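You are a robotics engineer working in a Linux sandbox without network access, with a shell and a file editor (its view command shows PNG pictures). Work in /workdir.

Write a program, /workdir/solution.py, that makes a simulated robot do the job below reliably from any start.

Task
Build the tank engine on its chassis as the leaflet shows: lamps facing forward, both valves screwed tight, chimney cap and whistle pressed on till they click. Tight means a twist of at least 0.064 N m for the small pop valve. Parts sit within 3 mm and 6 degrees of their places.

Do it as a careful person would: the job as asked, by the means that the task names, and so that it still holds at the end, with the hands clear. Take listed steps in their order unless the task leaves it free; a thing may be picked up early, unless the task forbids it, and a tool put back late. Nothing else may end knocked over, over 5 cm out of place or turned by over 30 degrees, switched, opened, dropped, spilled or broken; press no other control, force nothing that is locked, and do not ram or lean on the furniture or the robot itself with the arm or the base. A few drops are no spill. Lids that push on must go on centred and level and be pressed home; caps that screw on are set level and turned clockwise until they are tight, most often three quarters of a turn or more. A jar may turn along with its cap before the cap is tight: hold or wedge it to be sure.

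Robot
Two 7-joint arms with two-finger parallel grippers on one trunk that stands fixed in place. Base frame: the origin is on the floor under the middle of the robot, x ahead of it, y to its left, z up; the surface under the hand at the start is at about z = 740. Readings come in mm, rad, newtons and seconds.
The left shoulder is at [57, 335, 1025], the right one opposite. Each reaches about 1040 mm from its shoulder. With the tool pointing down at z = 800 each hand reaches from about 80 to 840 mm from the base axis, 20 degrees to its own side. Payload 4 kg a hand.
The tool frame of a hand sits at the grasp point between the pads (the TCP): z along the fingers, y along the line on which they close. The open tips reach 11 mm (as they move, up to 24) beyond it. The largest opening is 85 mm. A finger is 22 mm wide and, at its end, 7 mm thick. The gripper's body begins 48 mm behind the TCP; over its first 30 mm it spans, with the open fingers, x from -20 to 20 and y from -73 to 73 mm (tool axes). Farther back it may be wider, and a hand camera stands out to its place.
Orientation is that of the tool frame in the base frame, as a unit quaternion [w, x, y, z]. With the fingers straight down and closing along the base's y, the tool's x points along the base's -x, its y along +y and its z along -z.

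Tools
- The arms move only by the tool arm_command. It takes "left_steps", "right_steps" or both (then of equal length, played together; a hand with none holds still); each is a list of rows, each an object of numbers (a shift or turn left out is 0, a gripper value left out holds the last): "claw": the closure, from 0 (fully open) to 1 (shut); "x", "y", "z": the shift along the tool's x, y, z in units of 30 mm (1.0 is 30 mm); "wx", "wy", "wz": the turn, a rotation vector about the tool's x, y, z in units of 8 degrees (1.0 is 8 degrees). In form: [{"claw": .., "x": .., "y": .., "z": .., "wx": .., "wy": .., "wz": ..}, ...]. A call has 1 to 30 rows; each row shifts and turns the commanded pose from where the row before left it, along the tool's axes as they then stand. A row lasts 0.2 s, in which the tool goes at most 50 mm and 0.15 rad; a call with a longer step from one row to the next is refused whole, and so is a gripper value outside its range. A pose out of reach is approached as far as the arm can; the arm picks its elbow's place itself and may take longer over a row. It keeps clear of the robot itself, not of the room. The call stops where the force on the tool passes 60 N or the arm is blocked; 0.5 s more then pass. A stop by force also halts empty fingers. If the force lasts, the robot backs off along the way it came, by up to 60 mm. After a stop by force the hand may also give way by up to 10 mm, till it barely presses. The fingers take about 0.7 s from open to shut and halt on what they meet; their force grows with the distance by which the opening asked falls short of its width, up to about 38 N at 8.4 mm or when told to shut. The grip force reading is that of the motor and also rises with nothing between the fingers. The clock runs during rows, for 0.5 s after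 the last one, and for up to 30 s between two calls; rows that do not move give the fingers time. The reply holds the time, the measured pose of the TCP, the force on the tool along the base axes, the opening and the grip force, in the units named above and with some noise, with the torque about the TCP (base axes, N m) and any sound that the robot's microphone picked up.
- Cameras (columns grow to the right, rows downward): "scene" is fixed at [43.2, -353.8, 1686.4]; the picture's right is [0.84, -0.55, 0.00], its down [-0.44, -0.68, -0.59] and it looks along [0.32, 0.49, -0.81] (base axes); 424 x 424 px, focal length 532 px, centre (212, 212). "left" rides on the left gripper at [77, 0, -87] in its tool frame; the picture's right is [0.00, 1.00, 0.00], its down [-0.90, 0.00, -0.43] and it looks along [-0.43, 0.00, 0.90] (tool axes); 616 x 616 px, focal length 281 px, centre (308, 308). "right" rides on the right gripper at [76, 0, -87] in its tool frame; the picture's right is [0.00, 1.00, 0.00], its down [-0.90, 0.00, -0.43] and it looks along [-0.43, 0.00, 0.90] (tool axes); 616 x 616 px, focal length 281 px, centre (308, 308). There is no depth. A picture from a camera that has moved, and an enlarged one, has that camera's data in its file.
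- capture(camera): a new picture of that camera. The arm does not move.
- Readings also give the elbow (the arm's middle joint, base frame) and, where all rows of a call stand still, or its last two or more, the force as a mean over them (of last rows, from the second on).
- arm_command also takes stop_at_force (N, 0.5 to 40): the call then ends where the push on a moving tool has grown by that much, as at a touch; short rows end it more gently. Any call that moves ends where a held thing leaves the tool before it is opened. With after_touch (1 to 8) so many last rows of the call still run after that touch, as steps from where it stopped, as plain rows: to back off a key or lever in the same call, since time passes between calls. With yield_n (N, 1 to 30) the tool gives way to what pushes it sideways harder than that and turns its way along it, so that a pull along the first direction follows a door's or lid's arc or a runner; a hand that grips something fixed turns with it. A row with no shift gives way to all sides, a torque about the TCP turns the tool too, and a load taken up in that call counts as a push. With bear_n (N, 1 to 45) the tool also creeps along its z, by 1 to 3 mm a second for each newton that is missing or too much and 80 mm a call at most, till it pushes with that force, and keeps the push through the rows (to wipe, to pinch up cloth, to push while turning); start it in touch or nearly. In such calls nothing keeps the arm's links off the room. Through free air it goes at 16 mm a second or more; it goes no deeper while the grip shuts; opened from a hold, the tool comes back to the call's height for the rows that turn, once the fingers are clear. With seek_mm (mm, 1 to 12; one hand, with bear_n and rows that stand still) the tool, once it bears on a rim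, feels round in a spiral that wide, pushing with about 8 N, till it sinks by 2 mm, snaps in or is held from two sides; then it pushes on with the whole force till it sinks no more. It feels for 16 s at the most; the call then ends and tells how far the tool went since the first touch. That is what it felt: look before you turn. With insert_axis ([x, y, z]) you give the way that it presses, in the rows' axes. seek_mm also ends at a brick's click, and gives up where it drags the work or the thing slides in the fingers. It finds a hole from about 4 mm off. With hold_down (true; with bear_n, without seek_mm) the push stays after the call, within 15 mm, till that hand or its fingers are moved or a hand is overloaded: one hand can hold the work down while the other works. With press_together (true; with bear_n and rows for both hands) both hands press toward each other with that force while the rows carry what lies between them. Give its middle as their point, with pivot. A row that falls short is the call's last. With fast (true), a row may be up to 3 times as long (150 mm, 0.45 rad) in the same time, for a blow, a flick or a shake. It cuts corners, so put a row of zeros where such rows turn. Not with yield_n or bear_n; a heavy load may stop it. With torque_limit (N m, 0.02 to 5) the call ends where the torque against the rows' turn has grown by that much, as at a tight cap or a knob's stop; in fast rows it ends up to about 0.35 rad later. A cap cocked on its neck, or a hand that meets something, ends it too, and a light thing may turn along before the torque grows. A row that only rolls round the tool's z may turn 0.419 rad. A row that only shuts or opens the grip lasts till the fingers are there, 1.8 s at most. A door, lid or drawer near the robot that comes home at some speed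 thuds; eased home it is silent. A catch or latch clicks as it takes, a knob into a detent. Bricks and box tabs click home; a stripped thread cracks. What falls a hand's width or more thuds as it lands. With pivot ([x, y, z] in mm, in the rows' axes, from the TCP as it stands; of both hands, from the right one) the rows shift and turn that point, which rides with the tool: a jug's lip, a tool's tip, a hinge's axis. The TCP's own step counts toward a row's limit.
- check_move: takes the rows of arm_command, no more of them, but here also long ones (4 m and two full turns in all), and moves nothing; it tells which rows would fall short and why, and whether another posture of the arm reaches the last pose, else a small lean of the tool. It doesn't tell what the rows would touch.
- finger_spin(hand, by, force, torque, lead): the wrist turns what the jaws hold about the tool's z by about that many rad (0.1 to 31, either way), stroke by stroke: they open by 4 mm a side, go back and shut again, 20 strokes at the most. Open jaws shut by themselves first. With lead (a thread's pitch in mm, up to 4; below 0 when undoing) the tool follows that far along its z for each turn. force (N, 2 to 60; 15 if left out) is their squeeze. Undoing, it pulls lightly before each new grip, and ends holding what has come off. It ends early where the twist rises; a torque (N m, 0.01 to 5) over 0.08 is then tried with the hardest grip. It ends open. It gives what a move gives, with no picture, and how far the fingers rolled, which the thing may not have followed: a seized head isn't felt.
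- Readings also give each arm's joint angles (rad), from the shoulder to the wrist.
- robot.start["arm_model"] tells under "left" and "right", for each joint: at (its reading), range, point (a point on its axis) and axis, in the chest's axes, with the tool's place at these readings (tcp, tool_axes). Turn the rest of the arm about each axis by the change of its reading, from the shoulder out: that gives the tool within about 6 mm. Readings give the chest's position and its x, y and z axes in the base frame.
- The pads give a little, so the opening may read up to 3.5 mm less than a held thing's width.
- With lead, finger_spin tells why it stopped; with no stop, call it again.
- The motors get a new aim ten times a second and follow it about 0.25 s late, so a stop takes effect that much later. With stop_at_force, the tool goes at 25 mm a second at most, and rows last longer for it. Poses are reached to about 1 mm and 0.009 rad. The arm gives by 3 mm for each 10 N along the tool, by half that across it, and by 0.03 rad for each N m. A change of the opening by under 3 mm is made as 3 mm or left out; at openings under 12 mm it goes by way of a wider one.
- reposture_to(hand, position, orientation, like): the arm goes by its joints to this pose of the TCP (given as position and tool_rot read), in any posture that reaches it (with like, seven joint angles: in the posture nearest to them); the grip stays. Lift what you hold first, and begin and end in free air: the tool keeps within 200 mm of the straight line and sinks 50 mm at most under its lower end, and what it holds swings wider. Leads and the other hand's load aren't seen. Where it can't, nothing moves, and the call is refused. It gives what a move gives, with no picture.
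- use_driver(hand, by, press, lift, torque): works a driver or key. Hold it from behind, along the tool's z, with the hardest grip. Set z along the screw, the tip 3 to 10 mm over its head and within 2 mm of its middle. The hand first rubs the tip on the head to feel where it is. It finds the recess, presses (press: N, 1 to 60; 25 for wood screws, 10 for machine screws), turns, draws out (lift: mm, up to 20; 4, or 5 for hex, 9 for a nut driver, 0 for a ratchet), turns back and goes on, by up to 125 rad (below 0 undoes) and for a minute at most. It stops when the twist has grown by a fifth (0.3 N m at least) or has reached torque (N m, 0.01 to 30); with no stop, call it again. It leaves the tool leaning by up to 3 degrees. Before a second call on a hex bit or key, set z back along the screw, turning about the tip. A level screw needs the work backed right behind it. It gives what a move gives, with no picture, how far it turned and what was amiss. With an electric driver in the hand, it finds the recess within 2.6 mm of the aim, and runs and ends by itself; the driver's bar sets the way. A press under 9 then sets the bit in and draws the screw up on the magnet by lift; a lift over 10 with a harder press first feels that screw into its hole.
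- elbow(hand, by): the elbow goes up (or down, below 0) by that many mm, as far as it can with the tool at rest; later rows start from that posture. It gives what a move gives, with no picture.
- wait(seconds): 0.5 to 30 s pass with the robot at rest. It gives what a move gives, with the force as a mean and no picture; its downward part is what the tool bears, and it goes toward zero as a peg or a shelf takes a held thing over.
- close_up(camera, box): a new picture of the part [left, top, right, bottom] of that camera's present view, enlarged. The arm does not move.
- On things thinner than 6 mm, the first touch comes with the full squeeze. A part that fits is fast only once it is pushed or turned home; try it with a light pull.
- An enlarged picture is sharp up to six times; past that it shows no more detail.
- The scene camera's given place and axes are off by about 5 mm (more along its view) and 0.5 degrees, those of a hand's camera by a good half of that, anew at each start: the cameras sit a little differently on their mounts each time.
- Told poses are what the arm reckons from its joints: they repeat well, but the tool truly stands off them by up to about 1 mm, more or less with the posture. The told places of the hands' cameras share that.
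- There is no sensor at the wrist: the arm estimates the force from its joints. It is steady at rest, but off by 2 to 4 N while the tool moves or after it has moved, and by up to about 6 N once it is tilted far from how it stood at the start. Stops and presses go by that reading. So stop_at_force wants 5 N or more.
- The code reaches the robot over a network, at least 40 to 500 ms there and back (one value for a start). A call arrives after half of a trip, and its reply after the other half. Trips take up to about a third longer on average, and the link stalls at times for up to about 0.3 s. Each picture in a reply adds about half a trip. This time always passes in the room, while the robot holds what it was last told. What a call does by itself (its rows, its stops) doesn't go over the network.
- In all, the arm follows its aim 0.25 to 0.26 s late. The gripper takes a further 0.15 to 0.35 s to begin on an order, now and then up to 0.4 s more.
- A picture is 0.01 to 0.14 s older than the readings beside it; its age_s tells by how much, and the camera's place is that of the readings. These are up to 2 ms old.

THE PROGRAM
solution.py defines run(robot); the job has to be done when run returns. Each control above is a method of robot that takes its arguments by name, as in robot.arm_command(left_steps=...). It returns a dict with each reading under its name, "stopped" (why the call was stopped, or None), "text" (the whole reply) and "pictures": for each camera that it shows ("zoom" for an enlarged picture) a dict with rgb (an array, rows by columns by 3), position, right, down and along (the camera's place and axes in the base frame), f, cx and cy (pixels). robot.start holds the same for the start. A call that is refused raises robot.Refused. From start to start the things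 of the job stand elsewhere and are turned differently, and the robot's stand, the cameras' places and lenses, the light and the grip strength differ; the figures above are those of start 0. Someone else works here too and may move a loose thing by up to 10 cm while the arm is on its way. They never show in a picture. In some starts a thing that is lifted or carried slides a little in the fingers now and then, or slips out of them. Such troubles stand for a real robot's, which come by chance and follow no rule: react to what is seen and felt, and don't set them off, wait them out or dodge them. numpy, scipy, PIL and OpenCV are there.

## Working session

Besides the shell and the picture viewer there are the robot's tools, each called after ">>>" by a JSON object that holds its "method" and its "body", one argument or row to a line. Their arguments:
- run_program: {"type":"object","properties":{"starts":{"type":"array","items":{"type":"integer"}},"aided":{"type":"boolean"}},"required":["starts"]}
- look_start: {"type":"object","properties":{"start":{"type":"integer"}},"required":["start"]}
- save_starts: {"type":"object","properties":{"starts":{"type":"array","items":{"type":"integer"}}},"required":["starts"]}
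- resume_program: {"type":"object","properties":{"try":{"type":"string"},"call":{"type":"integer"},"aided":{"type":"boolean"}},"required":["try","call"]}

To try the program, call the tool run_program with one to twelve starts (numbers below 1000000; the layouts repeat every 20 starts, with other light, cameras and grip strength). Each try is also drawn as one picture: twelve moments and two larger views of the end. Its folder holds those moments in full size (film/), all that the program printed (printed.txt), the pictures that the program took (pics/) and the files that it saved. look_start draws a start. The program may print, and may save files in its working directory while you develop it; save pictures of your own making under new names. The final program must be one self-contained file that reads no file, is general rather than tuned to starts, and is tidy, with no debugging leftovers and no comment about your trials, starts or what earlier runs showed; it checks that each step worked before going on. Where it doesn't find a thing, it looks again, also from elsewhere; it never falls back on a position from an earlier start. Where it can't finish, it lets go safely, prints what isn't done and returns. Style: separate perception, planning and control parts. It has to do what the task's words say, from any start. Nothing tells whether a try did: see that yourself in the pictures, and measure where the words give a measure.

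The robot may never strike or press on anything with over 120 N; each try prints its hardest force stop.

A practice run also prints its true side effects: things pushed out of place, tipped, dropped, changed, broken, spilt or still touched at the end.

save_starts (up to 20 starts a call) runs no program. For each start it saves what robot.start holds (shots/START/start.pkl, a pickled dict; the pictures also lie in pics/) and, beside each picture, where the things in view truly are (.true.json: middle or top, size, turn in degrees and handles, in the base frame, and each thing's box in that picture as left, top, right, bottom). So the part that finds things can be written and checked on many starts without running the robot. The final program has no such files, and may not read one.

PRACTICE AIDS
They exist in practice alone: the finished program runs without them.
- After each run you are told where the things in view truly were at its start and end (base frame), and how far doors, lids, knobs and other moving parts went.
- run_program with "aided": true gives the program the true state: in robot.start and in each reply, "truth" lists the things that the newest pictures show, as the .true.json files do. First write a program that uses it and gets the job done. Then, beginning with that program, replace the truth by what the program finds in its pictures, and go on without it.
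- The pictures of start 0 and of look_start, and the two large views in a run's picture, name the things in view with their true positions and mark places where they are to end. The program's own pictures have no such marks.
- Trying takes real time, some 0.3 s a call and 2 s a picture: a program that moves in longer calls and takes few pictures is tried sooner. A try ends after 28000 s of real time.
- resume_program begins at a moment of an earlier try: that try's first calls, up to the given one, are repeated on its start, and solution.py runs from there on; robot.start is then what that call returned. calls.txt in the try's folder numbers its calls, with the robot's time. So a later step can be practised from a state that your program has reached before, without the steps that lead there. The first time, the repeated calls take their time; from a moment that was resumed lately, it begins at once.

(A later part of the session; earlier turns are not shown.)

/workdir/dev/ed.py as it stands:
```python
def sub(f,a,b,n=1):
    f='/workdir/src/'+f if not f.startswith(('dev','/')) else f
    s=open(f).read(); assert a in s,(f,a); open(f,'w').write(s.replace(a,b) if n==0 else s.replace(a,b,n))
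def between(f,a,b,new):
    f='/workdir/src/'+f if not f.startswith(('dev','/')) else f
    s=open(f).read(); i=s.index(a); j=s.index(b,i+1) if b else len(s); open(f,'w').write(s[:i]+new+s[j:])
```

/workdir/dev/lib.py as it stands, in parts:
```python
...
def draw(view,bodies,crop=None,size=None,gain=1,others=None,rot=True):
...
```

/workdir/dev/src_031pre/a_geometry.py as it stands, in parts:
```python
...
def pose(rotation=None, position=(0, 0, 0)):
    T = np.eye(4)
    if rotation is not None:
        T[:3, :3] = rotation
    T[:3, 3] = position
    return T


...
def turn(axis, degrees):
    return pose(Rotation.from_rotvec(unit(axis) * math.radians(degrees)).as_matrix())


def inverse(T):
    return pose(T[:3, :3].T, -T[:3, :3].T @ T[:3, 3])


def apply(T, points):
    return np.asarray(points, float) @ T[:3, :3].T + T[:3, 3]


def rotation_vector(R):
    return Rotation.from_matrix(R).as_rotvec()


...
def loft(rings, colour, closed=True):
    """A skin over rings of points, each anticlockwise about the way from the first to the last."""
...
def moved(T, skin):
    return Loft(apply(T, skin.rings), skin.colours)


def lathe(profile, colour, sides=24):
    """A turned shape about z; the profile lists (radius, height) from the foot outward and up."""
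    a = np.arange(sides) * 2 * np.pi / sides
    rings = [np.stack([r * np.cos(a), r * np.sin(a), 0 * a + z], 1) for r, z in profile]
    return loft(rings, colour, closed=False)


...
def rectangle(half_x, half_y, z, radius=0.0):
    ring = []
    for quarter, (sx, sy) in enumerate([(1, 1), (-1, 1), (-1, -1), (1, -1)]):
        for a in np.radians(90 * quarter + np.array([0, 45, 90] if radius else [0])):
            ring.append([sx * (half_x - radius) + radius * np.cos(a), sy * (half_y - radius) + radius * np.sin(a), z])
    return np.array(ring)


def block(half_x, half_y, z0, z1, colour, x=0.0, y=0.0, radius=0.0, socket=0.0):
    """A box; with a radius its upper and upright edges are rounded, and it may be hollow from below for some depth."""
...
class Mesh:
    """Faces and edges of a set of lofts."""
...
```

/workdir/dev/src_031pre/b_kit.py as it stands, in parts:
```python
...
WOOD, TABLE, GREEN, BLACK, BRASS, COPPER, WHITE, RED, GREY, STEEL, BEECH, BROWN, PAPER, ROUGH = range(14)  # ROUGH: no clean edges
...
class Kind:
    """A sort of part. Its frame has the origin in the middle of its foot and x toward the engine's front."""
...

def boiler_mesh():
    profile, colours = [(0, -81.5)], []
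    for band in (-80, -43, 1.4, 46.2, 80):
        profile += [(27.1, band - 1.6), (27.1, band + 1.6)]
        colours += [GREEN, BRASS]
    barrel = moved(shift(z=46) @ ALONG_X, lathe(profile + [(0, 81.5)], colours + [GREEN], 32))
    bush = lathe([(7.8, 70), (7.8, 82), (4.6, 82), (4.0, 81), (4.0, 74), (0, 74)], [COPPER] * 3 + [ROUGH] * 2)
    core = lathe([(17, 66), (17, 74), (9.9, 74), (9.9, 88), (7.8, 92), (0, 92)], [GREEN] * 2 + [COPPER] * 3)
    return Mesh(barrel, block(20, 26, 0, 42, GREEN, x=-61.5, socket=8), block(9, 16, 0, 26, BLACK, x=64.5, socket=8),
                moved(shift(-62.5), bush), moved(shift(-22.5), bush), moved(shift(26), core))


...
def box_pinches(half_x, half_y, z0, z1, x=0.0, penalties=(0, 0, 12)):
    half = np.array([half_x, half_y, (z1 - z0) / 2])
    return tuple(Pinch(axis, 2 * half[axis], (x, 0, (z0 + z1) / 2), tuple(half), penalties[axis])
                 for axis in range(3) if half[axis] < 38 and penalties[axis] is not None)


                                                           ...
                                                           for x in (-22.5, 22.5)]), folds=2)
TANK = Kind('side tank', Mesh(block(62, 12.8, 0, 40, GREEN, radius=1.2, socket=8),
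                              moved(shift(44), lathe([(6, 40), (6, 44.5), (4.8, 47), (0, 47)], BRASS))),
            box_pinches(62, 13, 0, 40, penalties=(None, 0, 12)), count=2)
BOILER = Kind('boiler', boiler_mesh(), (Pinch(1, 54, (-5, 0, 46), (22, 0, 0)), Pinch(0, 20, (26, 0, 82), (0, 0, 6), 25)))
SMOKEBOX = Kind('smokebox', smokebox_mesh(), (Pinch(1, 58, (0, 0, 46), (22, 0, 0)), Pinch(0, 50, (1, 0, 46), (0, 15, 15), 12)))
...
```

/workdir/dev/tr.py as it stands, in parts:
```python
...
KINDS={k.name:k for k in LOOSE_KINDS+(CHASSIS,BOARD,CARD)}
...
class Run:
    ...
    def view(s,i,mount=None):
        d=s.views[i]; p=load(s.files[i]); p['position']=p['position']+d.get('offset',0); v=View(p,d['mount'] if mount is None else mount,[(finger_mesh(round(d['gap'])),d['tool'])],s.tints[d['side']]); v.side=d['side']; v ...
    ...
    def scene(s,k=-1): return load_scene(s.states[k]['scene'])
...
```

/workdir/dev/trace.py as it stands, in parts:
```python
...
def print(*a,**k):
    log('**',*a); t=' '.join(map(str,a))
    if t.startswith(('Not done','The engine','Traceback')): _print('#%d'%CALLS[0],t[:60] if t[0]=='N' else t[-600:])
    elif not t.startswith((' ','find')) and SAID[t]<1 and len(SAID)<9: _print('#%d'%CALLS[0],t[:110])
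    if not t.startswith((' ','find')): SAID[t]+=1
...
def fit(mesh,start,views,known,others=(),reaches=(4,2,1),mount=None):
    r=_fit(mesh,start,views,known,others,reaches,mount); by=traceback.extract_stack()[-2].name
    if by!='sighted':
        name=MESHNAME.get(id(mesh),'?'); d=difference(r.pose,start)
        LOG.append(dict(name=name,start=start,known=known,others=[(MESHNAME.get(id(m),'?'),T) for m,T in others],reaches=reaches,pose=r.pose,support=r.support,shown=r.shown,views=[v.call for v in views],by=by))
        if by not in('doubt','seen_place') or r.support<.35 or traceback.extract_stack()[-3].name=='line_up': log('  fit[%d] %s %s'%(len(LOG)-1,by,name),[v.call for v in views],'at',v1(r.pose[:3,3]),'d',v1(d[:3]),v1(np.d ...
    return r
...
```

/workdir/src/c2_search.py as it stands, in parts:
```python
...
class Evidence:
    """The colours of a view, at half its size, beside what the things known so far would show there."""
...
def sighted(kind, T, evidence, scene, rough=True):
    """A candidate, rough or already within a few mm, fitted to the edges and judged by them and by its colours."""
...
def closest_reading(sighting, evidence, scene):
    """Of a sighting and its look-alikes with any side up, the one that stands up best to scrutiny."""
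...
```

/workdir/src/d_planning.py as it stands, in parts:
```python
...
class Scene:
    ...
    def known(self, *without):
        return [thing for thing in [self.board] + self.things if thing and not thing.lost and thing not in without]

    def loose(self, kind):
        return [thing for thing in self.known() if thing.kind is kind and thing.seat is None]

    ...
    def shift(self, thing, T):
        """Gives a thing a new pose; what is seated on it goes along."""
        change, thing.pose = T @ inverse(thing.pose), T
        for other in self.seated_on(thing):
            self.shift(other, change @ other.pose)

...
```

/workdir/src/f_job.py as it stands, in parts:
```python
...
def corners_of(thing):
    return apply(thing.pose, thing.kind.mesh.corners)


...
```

View /workdir/view/a.png

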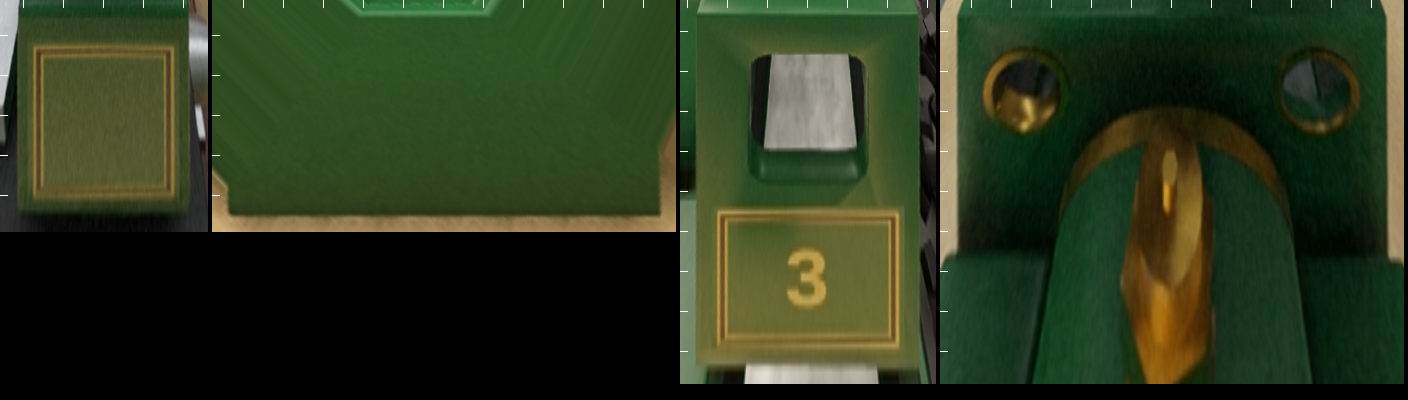

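```bash
cd /workdir && cat > /tmp/e5.py <<'EOF'
exec(open('/workdir/dev/ed.py').read())
sub('b_kit.py',"""def boiler_mesh():""",'''def tank_mesh():
    lining = loft([rectangle(62 - inset, 20 - inset, z) for inset, z in [(5, 12.8), (5, 12.82), (8, 12.82), (8, 12.8)]], GREEN, closed=False)
    return Mesh(block(62, 12.8, 0, 40, GREEN, radius=1.2, socket=8), *[moved(shift(z=20) @ turn(X, a), lining) for a in (90, -90)],
                moved(shift(44), lathe([(6, 40), (6, 44.5), (4.8, 47), (0, 47)], BRASS)))


def boiler_mesh():''')
between('b_kit.py',"TANK = Kind(","BOILER = Kind(","TANK = Kind('side tank', tank_mesh(), box_pinches(62, 13, 0, 40, penalties=(None, 0, 12)), count=2)\n")
EOF
python /tmp/e5.py; cat > /tmp/t2.py <<'EOF'
exec(open('/workdir/dev/tr.py').read())
old=Mesh(block(62, 12.8, 0, 40, GREEN, radius=1.2, socket=8),moved(shift(44), lathe([(6, 40), (6, 44.5), (4.8, 47), (0, 47)], BRASS)))
r=Run('031_start103'); sc=r.scene(0); t=sc.loose(TANK)[0]
for vs in ((0,1,2),(6,7,8),(12,13,14),(18,19,20)):
    ev=[Evidence(r.view(i),sc.known(t)) for i in vs]
    s=closest_reading(sighted(TANK,t.pose,ev,sc),ev,sc); print(s.thing,s.thing.pose[2,:3],np.round(s[1:],2),corners_of(s.thing)[:,2].min())
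res={}
for name in ('028_start21','028_start22','028_start23','028_start55','028_start54'):
    r=Run(name)
    for l in r.log:
        if l['name']!='side tank' or not l['views']: continue
        vs=[r.view(i) for i in l['views']]; oth=[(KINDS[n].mesh,T) for n,T in l['others']]
        a,b=(fit(m,l['start'],vs,l['known'],oth,l['reaches']) for m in (old,TANK.mesh))
        d=inverse(a.pose)@b.pose; res.setdefault(l['by'],[]).append([a.support,b.support,*d[:3,3],*np.degrees(rotation_vector(d[:3,:3]))])
for k,v in res.items(): v=np.array(v); print(k,len(v),'mean',v.mean(0),'min',v[:,:2].min(0),'max|d|',abs(v[:,2:]).max(0))
EOF
python /tmp/t2.py
```

```text
side tank[386. 433. 767.] [-0.    0.86 -0.5 ] [0.62 0.78 0.97] 748.33453231893
side tank[386. 433. 768.] [ 0.    0.86 -0.51] [0.57 0.79 0.97] 749.053042313169
side tank[386. 433. 768.] [ 0.01  0.86 -0.51] [0.59 0.81 0.97] 748.6301557393874
side tank[386. 433. 768.] [-0.    0.86 -0.51] [0.58 0.77 0.97] 748.9336431869826
confirm 20 mean [ 0.72  0.72 -0.01 -0.   -0.   -0.   -0.    0.  ] min [0.65 0.65] max|d| [0.11 0.02 0.04 0.02 0.05 0.01]
fitted 10 mean [ 0.66  0.66 -0.   -0.01  0.   -0.02 -0.01 -0.  ] min [0.6 0.6] max|d| [0.08 0.04 0.02 0.06 0.11 0.02]
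measure 11 mean [ 0.74  0.73  0.01 -0.01 -0.03 -0.01 -0.02 -0.  ] min [0.61 0.58] max|d| [0.09 0.24 0.16 0.37 0.11 0.05]
seen_place 33 mean [ 0.7   0.61 -0.02  0.15  0.02 -0.02  0.    0.01] min [0.45 0.4 ] max|d| [0.56 2.31 0.19 0.11 0.03 0.4 ]
```

```bash
cd /workdir && cat > /tmp/t3.py <<'EOF'
exec(open('/workdir/dev/tr.py').read())
old=Mesh(block(62, 12.8, 0, 40, GREEN, radius=1.2, socket=8),moved(shift(44), lathe([(6, 40), (6, 44.5), (4.8, 47), (0, 47)], BRASS)))
res=[]
for name in ('028_start21','028_start22','028_start23','028_start55','028_start54'):
    r=Run(name)
    for l in r.log:
        if l['name']!='side tank' or not l['views'] or l['by']!='seen_place': continue
        vs=[r.view(i) for i in l['views']]; oth=[(KINDS[n].mesh,T) for n,T in l['others']]
        a,b=(fit(m,l['start'],vs,l['known'],oth,l['reaches']) for m in (old,TANK.mesh))
        d=inverse(a.pose)@b.pose; res.append((abs(apply(d,(44,0,40))[1]),name,l['views'],a,b,vs[0],oth))
res.sort(key=lambda x:-x[0]); ims=[]
for d,name,v,a,b,view,oth in res[:8]: print(round(d,2),name,v,np.round(a[1:],2),np.round(b[1:],2))
for d,name,v,a,b,view,oth in res[:3]: ims.append(np.vstack([draw(view,[(old,a.pose)],others=oth,size=450,gain=1.5),draw(view,[(TANK.mesh,b.pose)],others=oth,size=450,gain=1.5)]))
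cv2.imwrite('view/a.png',np.hstack(ims)[...,::-1])
EOF
python /tmp/t3.py
```

```text
2.27 028_start21 [81] [  0.56 283.  ] [  0.5 298. ]
1.11 028_start21 [80] [  0.65 363.  ] [  0.49 376.  ]
1.1 028_start54 [67] [  0.63 296.  ] [  0.44 302.  ]
1.02 028_start55 [78] [  0.64 290.  ] [  0.5 298. ]
0.88 028_start23 [76] [  0.65 372.  ] [  0.51 368.  ]
0.82 028_start55 [77] [  0.67 403.  ] [  0.51 385.  ]
0.67 028_start22 [70] [  0.69 316.  ] [  0.52 300.  ]
0.59 028_start54 [66] [  0.65 412.  ] [  0.4 398. ]
```

View /workdir/view/a.png

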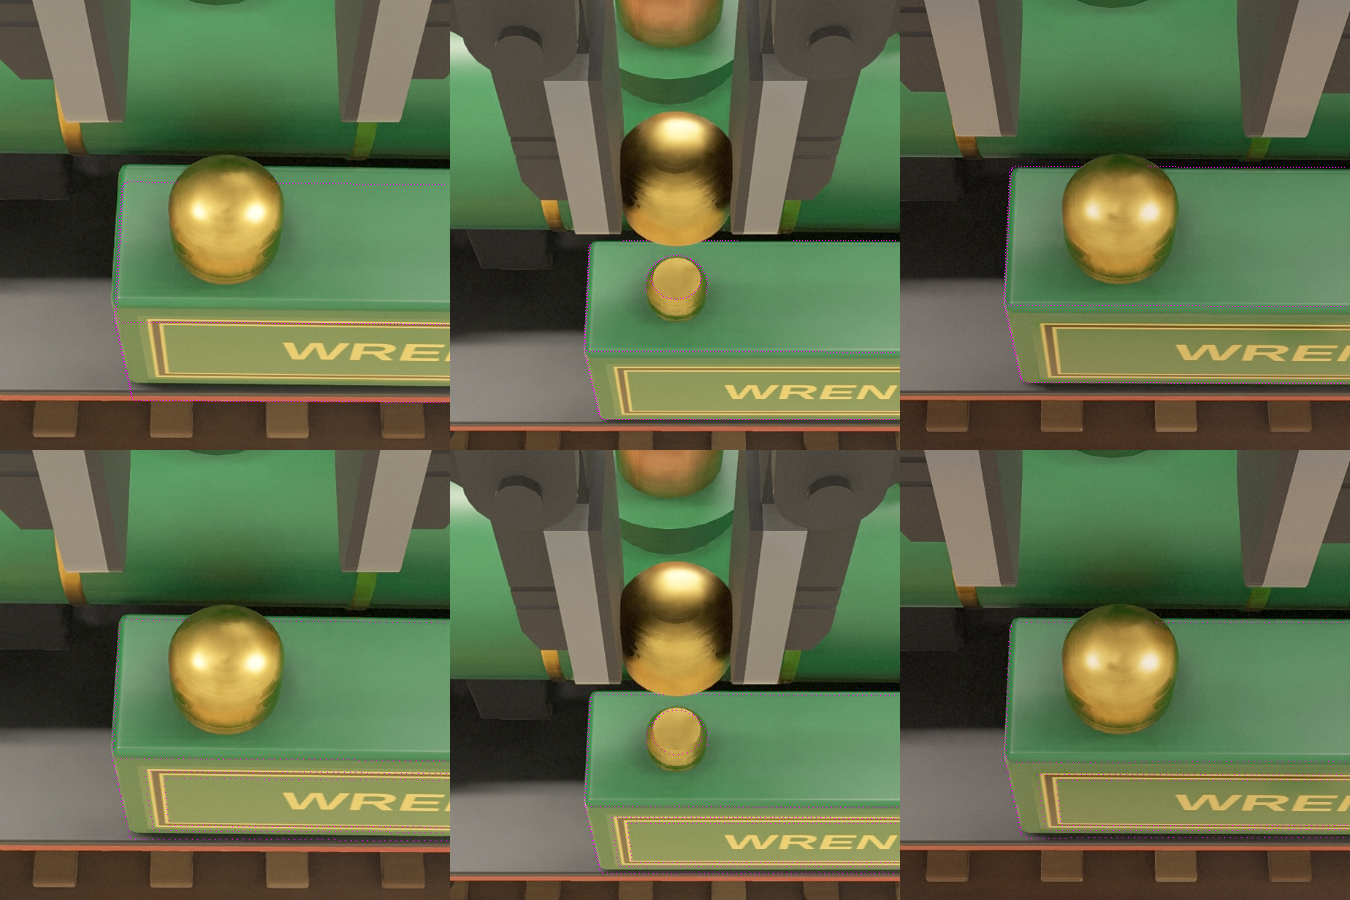

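```bash
cd /workdir && ls && wc -l src/*.py
```

```text
dev
pics
runs
shots
solution.py
src
start0
trace.txt
view
   203 src/a_geometry.py
   218 src/b_kit.py
   177 src/c1_edges.py
   448 src/c2_search.py
   624 src/d_planning.py
   354 src/e_control.py
   488 src/f_job.py
  2512 total
```

```bash
cd /workdir && cat src/b_kit.py
```

```text
# ======================================================================================
# The kit and the hand
# ======================================================================================

WOOD, TABLE, GREEN, BLACK, BRASS, COPPER, WHITE, RED, GREY, STEEL, BEECH, BROWN, PAPER, ROUGH = range(14)  # ROUGH: no clean edges
ALONG_X = turn(Y, 90)
BOARD_TOP, TABLE_TOP, FOOTPLATE = 749.0, 739.0, 73.0

# Two opposite faces that the fingers can hold: the axis between them, their distance, and the
# middle and half size of the patch that the pads may touch. The penalty ranks the choices.
Pinch = namedtuple('Pinch', 'axis width middle half penalty', defaults=[0.0])


@dataclass(frozen=True, eq=False)
class Kind:
    """A sort of part. Its frame has the origin in the middle of its foot and x toward the engine's front."""
    name: str
    mesh: Mesh
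    pinches: tuple = ()
    folds: int = 1          # how often it repeats in a turn about z; 0 for a round part
    count: int = 1
    standing: bool = True   # whether it can stand upright on a flat surface


def chassis_mesh():
    def pad(x, y, half_x, half_y):
        rings = [rectangle(half_x - inset, half_y - inset, z) for inset, z in [(3.5, FOOTPLATE), (3.5, 76), (5.3, 80)]]
        return moved(shift(x, y), loft(rings + [rectangle(0, 0, 80)], [BLACK, GREY, WHITE], closed=False))

    pads = [pad(-145, 0, 22, 54), pad(-93, 0, 28, 54), pad(-42, 0, 20, 26), pad(84, 0, 9, 16), pad(126, 0, 22, 22)]
    for side in (-1, 1):
        pads += [pad(0, 42 * side, 62, 13), pad(116, 44 * side, 12, 9), pad(162, 42 * side, 7, 7)]
    buffers = [block(8, 7, 53, 67, ROUGH, x, y) for x in (-178, 178) for y in (-34, 34)]
    return Mesh(block(170.7, 55.9, 70, FOOTPLATE, BLACK), block(170, 53, 9, 70, ROUGH), block(186.5, 62, 0, 9, BROWN),
                *buffers, *pads)


def tank_mesh():
    lining = loft([rectangle(62 - inset, 20 - inset, z) for inset, z in [(5, 12.8), (5, 12.82), (8, 12.82), (8, 12.8)]], GREEN, closed=False)
    return Mesh(block(62, 12.8, 0, 40, GREEN, radius=1.2, socket=8), *[moved(shift(z=20) @ turn(X, a), lining) for a in (90, -90)],
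                moved(shift(44), lathe([(6, 40), (6, 44.5), (4.8, 47), (0, 47)], BRASS)))


def boiler_mesh():
    profile, colours = [(0, -81.5)], []
    for band in (-80, -43, 1.4, 46.2, 80):
        profile += [(27.1, band - 1.6), (27.1, band + 1.6)]
        colours += [GREEN, BRASS]
    barrel = moved(shift(z=46) @ ALONG_X, lathe(profile + [(0, 81.5)], colours + [GREEN], 32))
    bush = lathe([(7.8, 70), (7.8, 82), (4.6, 82), (4.0, 81), (4.0, 74), (0, 74)], [COPPER] * 3 + [ROUGH] * 2)
    core = lathe([(17, 66), (17, 74), (9.9, 74), (9.9, 88), (7.8, 92), (0, 92)], [GREEN] * 2 + [COPPER] * 3)
    return Mesh(barrel, block(20, 26, 0, 42, GREEN, x=-61.5, socket=8), block(9, 16, 0, 26, BLACK, x=64.5, socket=8),
                moved(shift(-62.5), bush), moved(shift(-22.5), bush), moved(shift(26), core))


def smokebox_mesh():
    drum = lathe([(0, -24), (29, -24), (29, 23), (25.5, 23), (24.5, 24), (0, 28)], [BLACK] * 3 + [STEEL] * 2, 32)
    dart = lathe([(1.8, 26), (1.8, 33), (0, 33)], STEEL, 12)
    peg = lathe([(13, 70), (13, 76), (6, 76), (6, 83.6), (4.6, 86), (0, 86)], [BLACK] * 2 + [STEEL] * 3)
    return Mesh(block(22, 22, 0, 30, BLACK, socket=8), *[moved(shift(z=46) @ ALONG_X, skin) for skin in (drum, dart)], peg)


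def walls(half_x, half_y, height, floor):
    """A box with an open top, and without a floor if that is at zero."""
    profile = [(3, 8)] * (floor > 0) + [(3, 0), (0, 0), (0, height), (3, height), (3, floor)]
    return loft([rectangle(half_x - inset, half_y - inset, z) for inset, z in profile], GREEN, closed=floor > 0)


def cab_mesh():
    ring = lathe([(11, 28), (11, 28.6), (8.5, 28.6), (8.5, 28)], BRASS)
    pane = rectangle(14.7, 16.5, 0, 4)
    window = loft([pane * 0 + 50.9 * Z, pane + 50.9 * Z, pane + 54.1 * Z, pane * 0 + 54.1 * Z], [ROUGH, GREEN, ROUGH], closed=False)
    return Mesh(walls(28, 54, 88, 0), *[moved(turn(Z, a) @ shift(0, y, 70) @ ALONG_X, ring) for a in (0, 180) for y in (-36, 36)],
                *[moved(shift(z=62.5) @ turn(X, a), window) for a in (90, -90)])


def roof_mesh():
    arc = [(y, 18.9 - 9.2 * (y / 57) ** 2) for y in np.linspace(-57, 57, 9)]
    shell = loft([[(30, y, 8), (-30, y, 8), (-30, y, z), (30, y, z)] for y, z in arc], GREY)
    spigot = lathe([(6.6, 18), (6.6, 19.9), (2.45, 19.9), (2.45, 26.9), (1.85, 27.7), (0, 27.7)], BRASS)
    return Mesh(shell, block(24.5, 50.5, 0, 8, ROUGH), block(12, 11, 17, 29, GREY, x=-10), moved(shift(20), spigot))


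def lamp_mesh():
    knob = lathe([(2.7, 18.7), (2.7, 21), (4.5, 21.5), (2.5, 22.7), (0, 23.1)], BLACK, 12)
    lens = lathe([(5.5, 7), (5.5, 9), (4.3, 9), (2.6, 9.9), (0, 10.3)], [BRASS] * 2 + [RED] * 2)
    return Mesh(block(7.1, 7.1, 0.8, 18.7, WHITE, radius=1, socket=8), knob, moved(shift(z=11.2) @ ALONG_X, lens))


def turned_pinch(radius, z0, z1, penalty=0.0):
    return Pinch(1, 2 * radius, (0, 0, (z0 + z1) / 2), (0, 0, (z1 - z0) / 2), penalty)


def box_pinches(half_x, half_y, z0, z1, x=0.0, penalties=(0, 0, 12)):
    half = np.array([half_x, half_y, (z1 - z0) / 2])
    return tuple(Pinch(axis, 2 * half[axis], (x, 0, (z0 + z1) / 2), tuple(half), penalties[axis])
                 for axis in range(3) if half[axis] < 38 and penalties[axis] is not None)


def end_pinch(length, radius):
    return Pinch(2, length, (0, 0, length / 2), (radius, radius, 0), 14)


BOARD = Kind('board', Mesh(block(165, 400, 0, 9.98, WOOD), block(10, 55, 9.98, BOARD_TOP - TABLE_TOP, PAPER, x=-151)))
CARD = Kind('leaflet', Mesh(moved(turn(Y, 30) @ shift(1), block(1, 211, 0, 301, PAPER))))
CHASSIS = Kind('chassis', chassis_mesh())
RACK = Kind('rack', Mesh(block(42.6, 13.1, 0, 10, BEECH), *[moved(shift(x), lathe([(4.7, 10.02), (0, 10.02)], BROWN))
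                                                           for x in (-22.5, 22.5)]), folds=2)
TANK = Kind('side tank', tank_mesh(), box_pinches(62, 13, 0, 40, penalties=(None, 0, 12)), count=2)
BOILER = Kind('boiler', boiler_mesh(), (Pinch(1, 54, (-5, 0, 46), (22, 0, 0)), Pinch(0, 20, (26, 0, 82), (0, 0, 6), 25)))
SMOKEBOX = Kind('smokebox', smokebox_mesh(), (Pinch(1, 58, (0, 0, 46), (22, 0, 0)), Pinch(0, 50, (1, 0, 46), (0, 15, 15), 12)))
VALVE = Kind('valve', Mesh(lathe([(0, 0), (3, 0), (3.7, 0.7), (3.7, 8)], BRASS), rod(8.15, 8, 20.05, BRASS, 6),
                           lathe([(5.45, 20.05), (4.45, 23.15), (5.45, 29.05), (1.1, 29.05), (1.1, 33.05), (0, 33.05)], BRASS)),
             (turned_pinch(8.1, 8, 20), end_pinch(33, 1)), folds=0, count=2, standing=False)
LID = Kind('filler lid', Mesh(lathe([(0, 8), (6.5, 8), (6.5, 0), (8.95, 0), (8.95, 10), (7, 11.2), (3.5, 11.8), (0, 12)], BRASS)),
           (turned_pinch(9, 0, 10), end_pinch(12, 6)), folds=0, count=2)
DOME = Kind('dome cover', Mesh(lathe([(0, 19), (10.5, 19), (10.5, 0), (17.05, 0), (17.05, 0.8), (14.45, 5.5), (14.45, 19.8),
                                      (13.7, 23.6), (11.7, 27), (8.5, 29.8), (4.5, 31.5), (0, 32.1)], BRASS)),
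            (turned_pinch(14.5, 5, 20),), folds=0)
CHIMNEY = Kind('chimney', Mesh(lathe([(0, 11), (6.5, 11), (6.5, 0), (13.05, 0), (13.05, 0.4), (10.05, 5.3), (10.05, 29.9), (7, 29.9),
                                      (7, 34.8), (6, 36), (4.95, 36), (4.95, 24), (0, 24)], [ROUGH] * 2 + [BLACK] * 8 + [ROUGH] * 2)),
               (turned_pinch(10, 5, 30), end_pinch(36, 5)), folds=0)
CAP = Kind('chimney cap', Mesh(lathe([(7.2, 0), (10.15, 0), (10.15, 5.8), (12.55, 8.5), (10.05, 10.45), (10.05, 12.25), (7.2, 12.25),
                                      (7.2, 0)], COPPER)),
           (turned_pinch(12.5, 5, 11), end_pinch(12, 9)), folds=0)
BUNKER = Kind('bunker', Mesh(walls(22, 54, 50, 43)), box_pinches(22, 54, 0, 50), folds=2)
COAL = Kind('coal', Mesh(block(18.4, 50.4, 0, 6, BLACK), block(10, 35, 6, 19, ROUGH)),
            box_pinches(10, 35, 6, 19, penalties=(0, 10, None)) + box_pinches(18.4, 50.4, 0, 6, penalties=(10, None, None)), folds=2)
CAB = Kind('cab', cab_mesh(), box_pinches(28, 54, 0, 88), folds=2)
ROOF = Kind('roof', roof_mesh(), box_pinches(12, 11, 19, 29, -10, (4, 0, None)) + box_pinches(30, 40, 8, 15, 0, (6, None, None)))
WHISTLE = Kind('whistle', Mesh(lathe([(0, 7), (2.75, 7), (2.75, 0), (6.45, 0), (6.45, 7.05), (3.5, 7.05), (3.5, 10), (6.1, 10),
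                                      (6.1, 21.05), (3.55, 23.65), (1.5, 23.65), (1.5, 26.05), (0, 26.05)], [ROUGH] * 2 + [BRASS] * 10)),
               (turned_pinch(6.3, 1, 21), end_pinch(26, 1.5)), folds=0)
LAMP = Kind('lamp', lamp_mesh(), box_pinches(7, 7, 0, 19, penalties=(None, 0, None)) + (Pinch(0, 16, (1, 0, 11), (0, 5, 5), 8),), count=2)
SANDBOX = Kind('sandbox', Mesh(block(12.1, 9.1, 0.6, 18.7, GREEN, radius=1.2, socket=8),
                               lathe([(5, 18.7), (5, 21.5), (4.5, 22), (0, 22)], BRASS)),
               box_pinches(12, 9, 0, 19, penalties=(0, 0, None)), folds=2, count=2)
LOOSE_KINDS = (BOILER, CAB, BUNKER, TANK, SMOKEBOX, ROOF, COAL, RACK, CHIMNEY, DOME, SANDBOX, CAP, LAMP, VALVE, WHISTLE, LID)

# A place on the engine: what goes there, on which earlier place, where on it, over what depth the two engage, how the part
# is made fast, how far short of home the fingers may have to let it go, and how far forward it keeps to pass its neighbour.
Seat = namedtuple('Seat', 'name kind on at depth joint drop berth', defaults=['loose', 0.0, 0.0])
CROWNS = {CAP: 10.5, WHISTLE: 21.3}     # the heights at which the fingertips bear on the parts that click
LEAFLET = (
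    Seat('left side tank', TANK, 'chassis', (0, 42, FOOTPLATE), 7),
    Seat('right side tank', TANK, 'chassis', (0, -42, FOOTPLATE), 7),
    Seat('boiler', BOILER, 'chassis', (19.5, 0, FOOTPLATE), 7, drop=5.0),
    Seat('smokebox', SMOKEBOX, 'chassis', (126, 0, FOOTPLATE), 7, berth=3.0),
    Seat('rear valve', VALVE, 'boiler', (-62.5, 0, 74), 8, 'screw', 4.2),
    Seat('front valve', VALVE, 'boiler', (-22.5, 0, 74), 8, 'screw', 4.2),
    Seat('left filler lid', LID, 'left side tank', (44, 0, 40), 7),
    Seat('right filler lid', LID, 'right side tank', (44, 0, 40), 7),
    Seat('dome cover', DOME, 'boiler', (26, 0, 74), 18),
    Seat('chimney', CHIMNEY, 'smokebox', (0, 0, 76), 10),
    Seat('chimney cap', CAP, 'chimney', (0, 0, 30), 6, 'click'),
    Seat('bunker', BUNKER, 'chassis', (-145, 0, FOOTPLATE), 7),
    Seat('coal', COAL, 'bunker', (0, 0, 43), 7),
    Seat('cab', CAB, 'chassis', (-93, 0, FOOTPLATE), 7),
    Seat('roof', ROOF, 'cab', (0, 0, 80), 8),
    Seat('whistle', WHISTLE, 'roof', (20, 0, 19.9), 8, 'click'),
    Seat('left lamp', LAMP, 'chassis', (162, 42, FOOTPLATE), 7),
    Seat('right lamp', LAMP, 'chassis', (162, -42, FOOTPLATE), 7),
    Seat('left sandbox', SANDBOX, 'chassis', (116, 44, FOOTPLATE), 7),
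    Seat('right sandbox', SANDBOX, 'chassis', (116, -44, FOOTPLATE), 7),
)

FULL_GAP = 85.0
VALVE_FLATS = 14.1
DOWN = pose(np.diag([-1.0, 1.0, -1.0]))


def finger_tip(gap):
    """How far the fingers reach beyond the TCP at this opening."""
    return math.sqrt(57.5 ** 2 - (gap / 2 - 5.7) ** 2) - 33


@lru_cache(maxsize=None)
def hand_pieces(inner, outer):
    """The hand as six-sided convex pieces in the tool frame, its fingers swept from one opening to the other."""
    def piece(*sections):
        return loft([[(x1, y1, z), (x0, y1, z), (x0, y0, z), (x1, y0, z)] for z, x0, x1, y0, y1 in sections], BLACK)

    a, b, tip, high = inner / 2, outer / 2, max(finger_tip(inner), finger_tip(outer)), finger_tip(outer)
    finger = [piece((high - 38, -11, 11, a, b + 7.5), (tip, -11, 11, a, b + 7.5)),
              piece((high - 45, -13.5, 13.5, a + 1, b + 31), (high - 3, -7.5, 7.5, a + 6, b + 13.5)),
              piece((-80, -19.5, 19.5, 6, 72), (tip - 39, -19.5, 19.5, a + 0.5, b + 30))]
    body = [piece((-80, -38, 38, -42, 42), (-50, -21, 21, -17, 17)), piece((-360, -47, 47, -47, 47), (-80, -38, 38, -44, 44)),
            piece((-112, -62, -30, -22, 22), (-68, -62, -30, -22, 22)), piece((-180, 30, 88, -47, 47), (-143, 30, 88, -47, 47))]
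    camera = piece((-125, 40, 103, -17, 17), (-78, 60, 96, -17, 17))
    return finger + [moved(turn(Z, 180), skin) for skin in finger] + body + [camera]


@lru_cache(maxsize=None)
def finger_mesh(gap):
    """The part of the hand that its own camera sees."""
    return Mesh(*hand_pieces(gap, gap)[:8])


@dataclass(eq=False)
class Thing:
    kind: Kind
    pose: np.ndarray
    seat: Seat = None       # where on the engine it has been put
    fast: bool = False      # whether it has been seen or felt to be home there
    lost: bool = False      # whether it has failed to show at this pose
    stopovers: int = 0      # how often it has been set down on its way
    presses: int = 0        # how often it has been pressed down to its seat
    fallen: bool = False    # whether it may have tumbled since it was laid out

    @property
    def middle(self):
        return apply(self.pose, self.kind.mesh.middle)

    @property
    def body(self):
        return self.kind.mesh, self.pose
```

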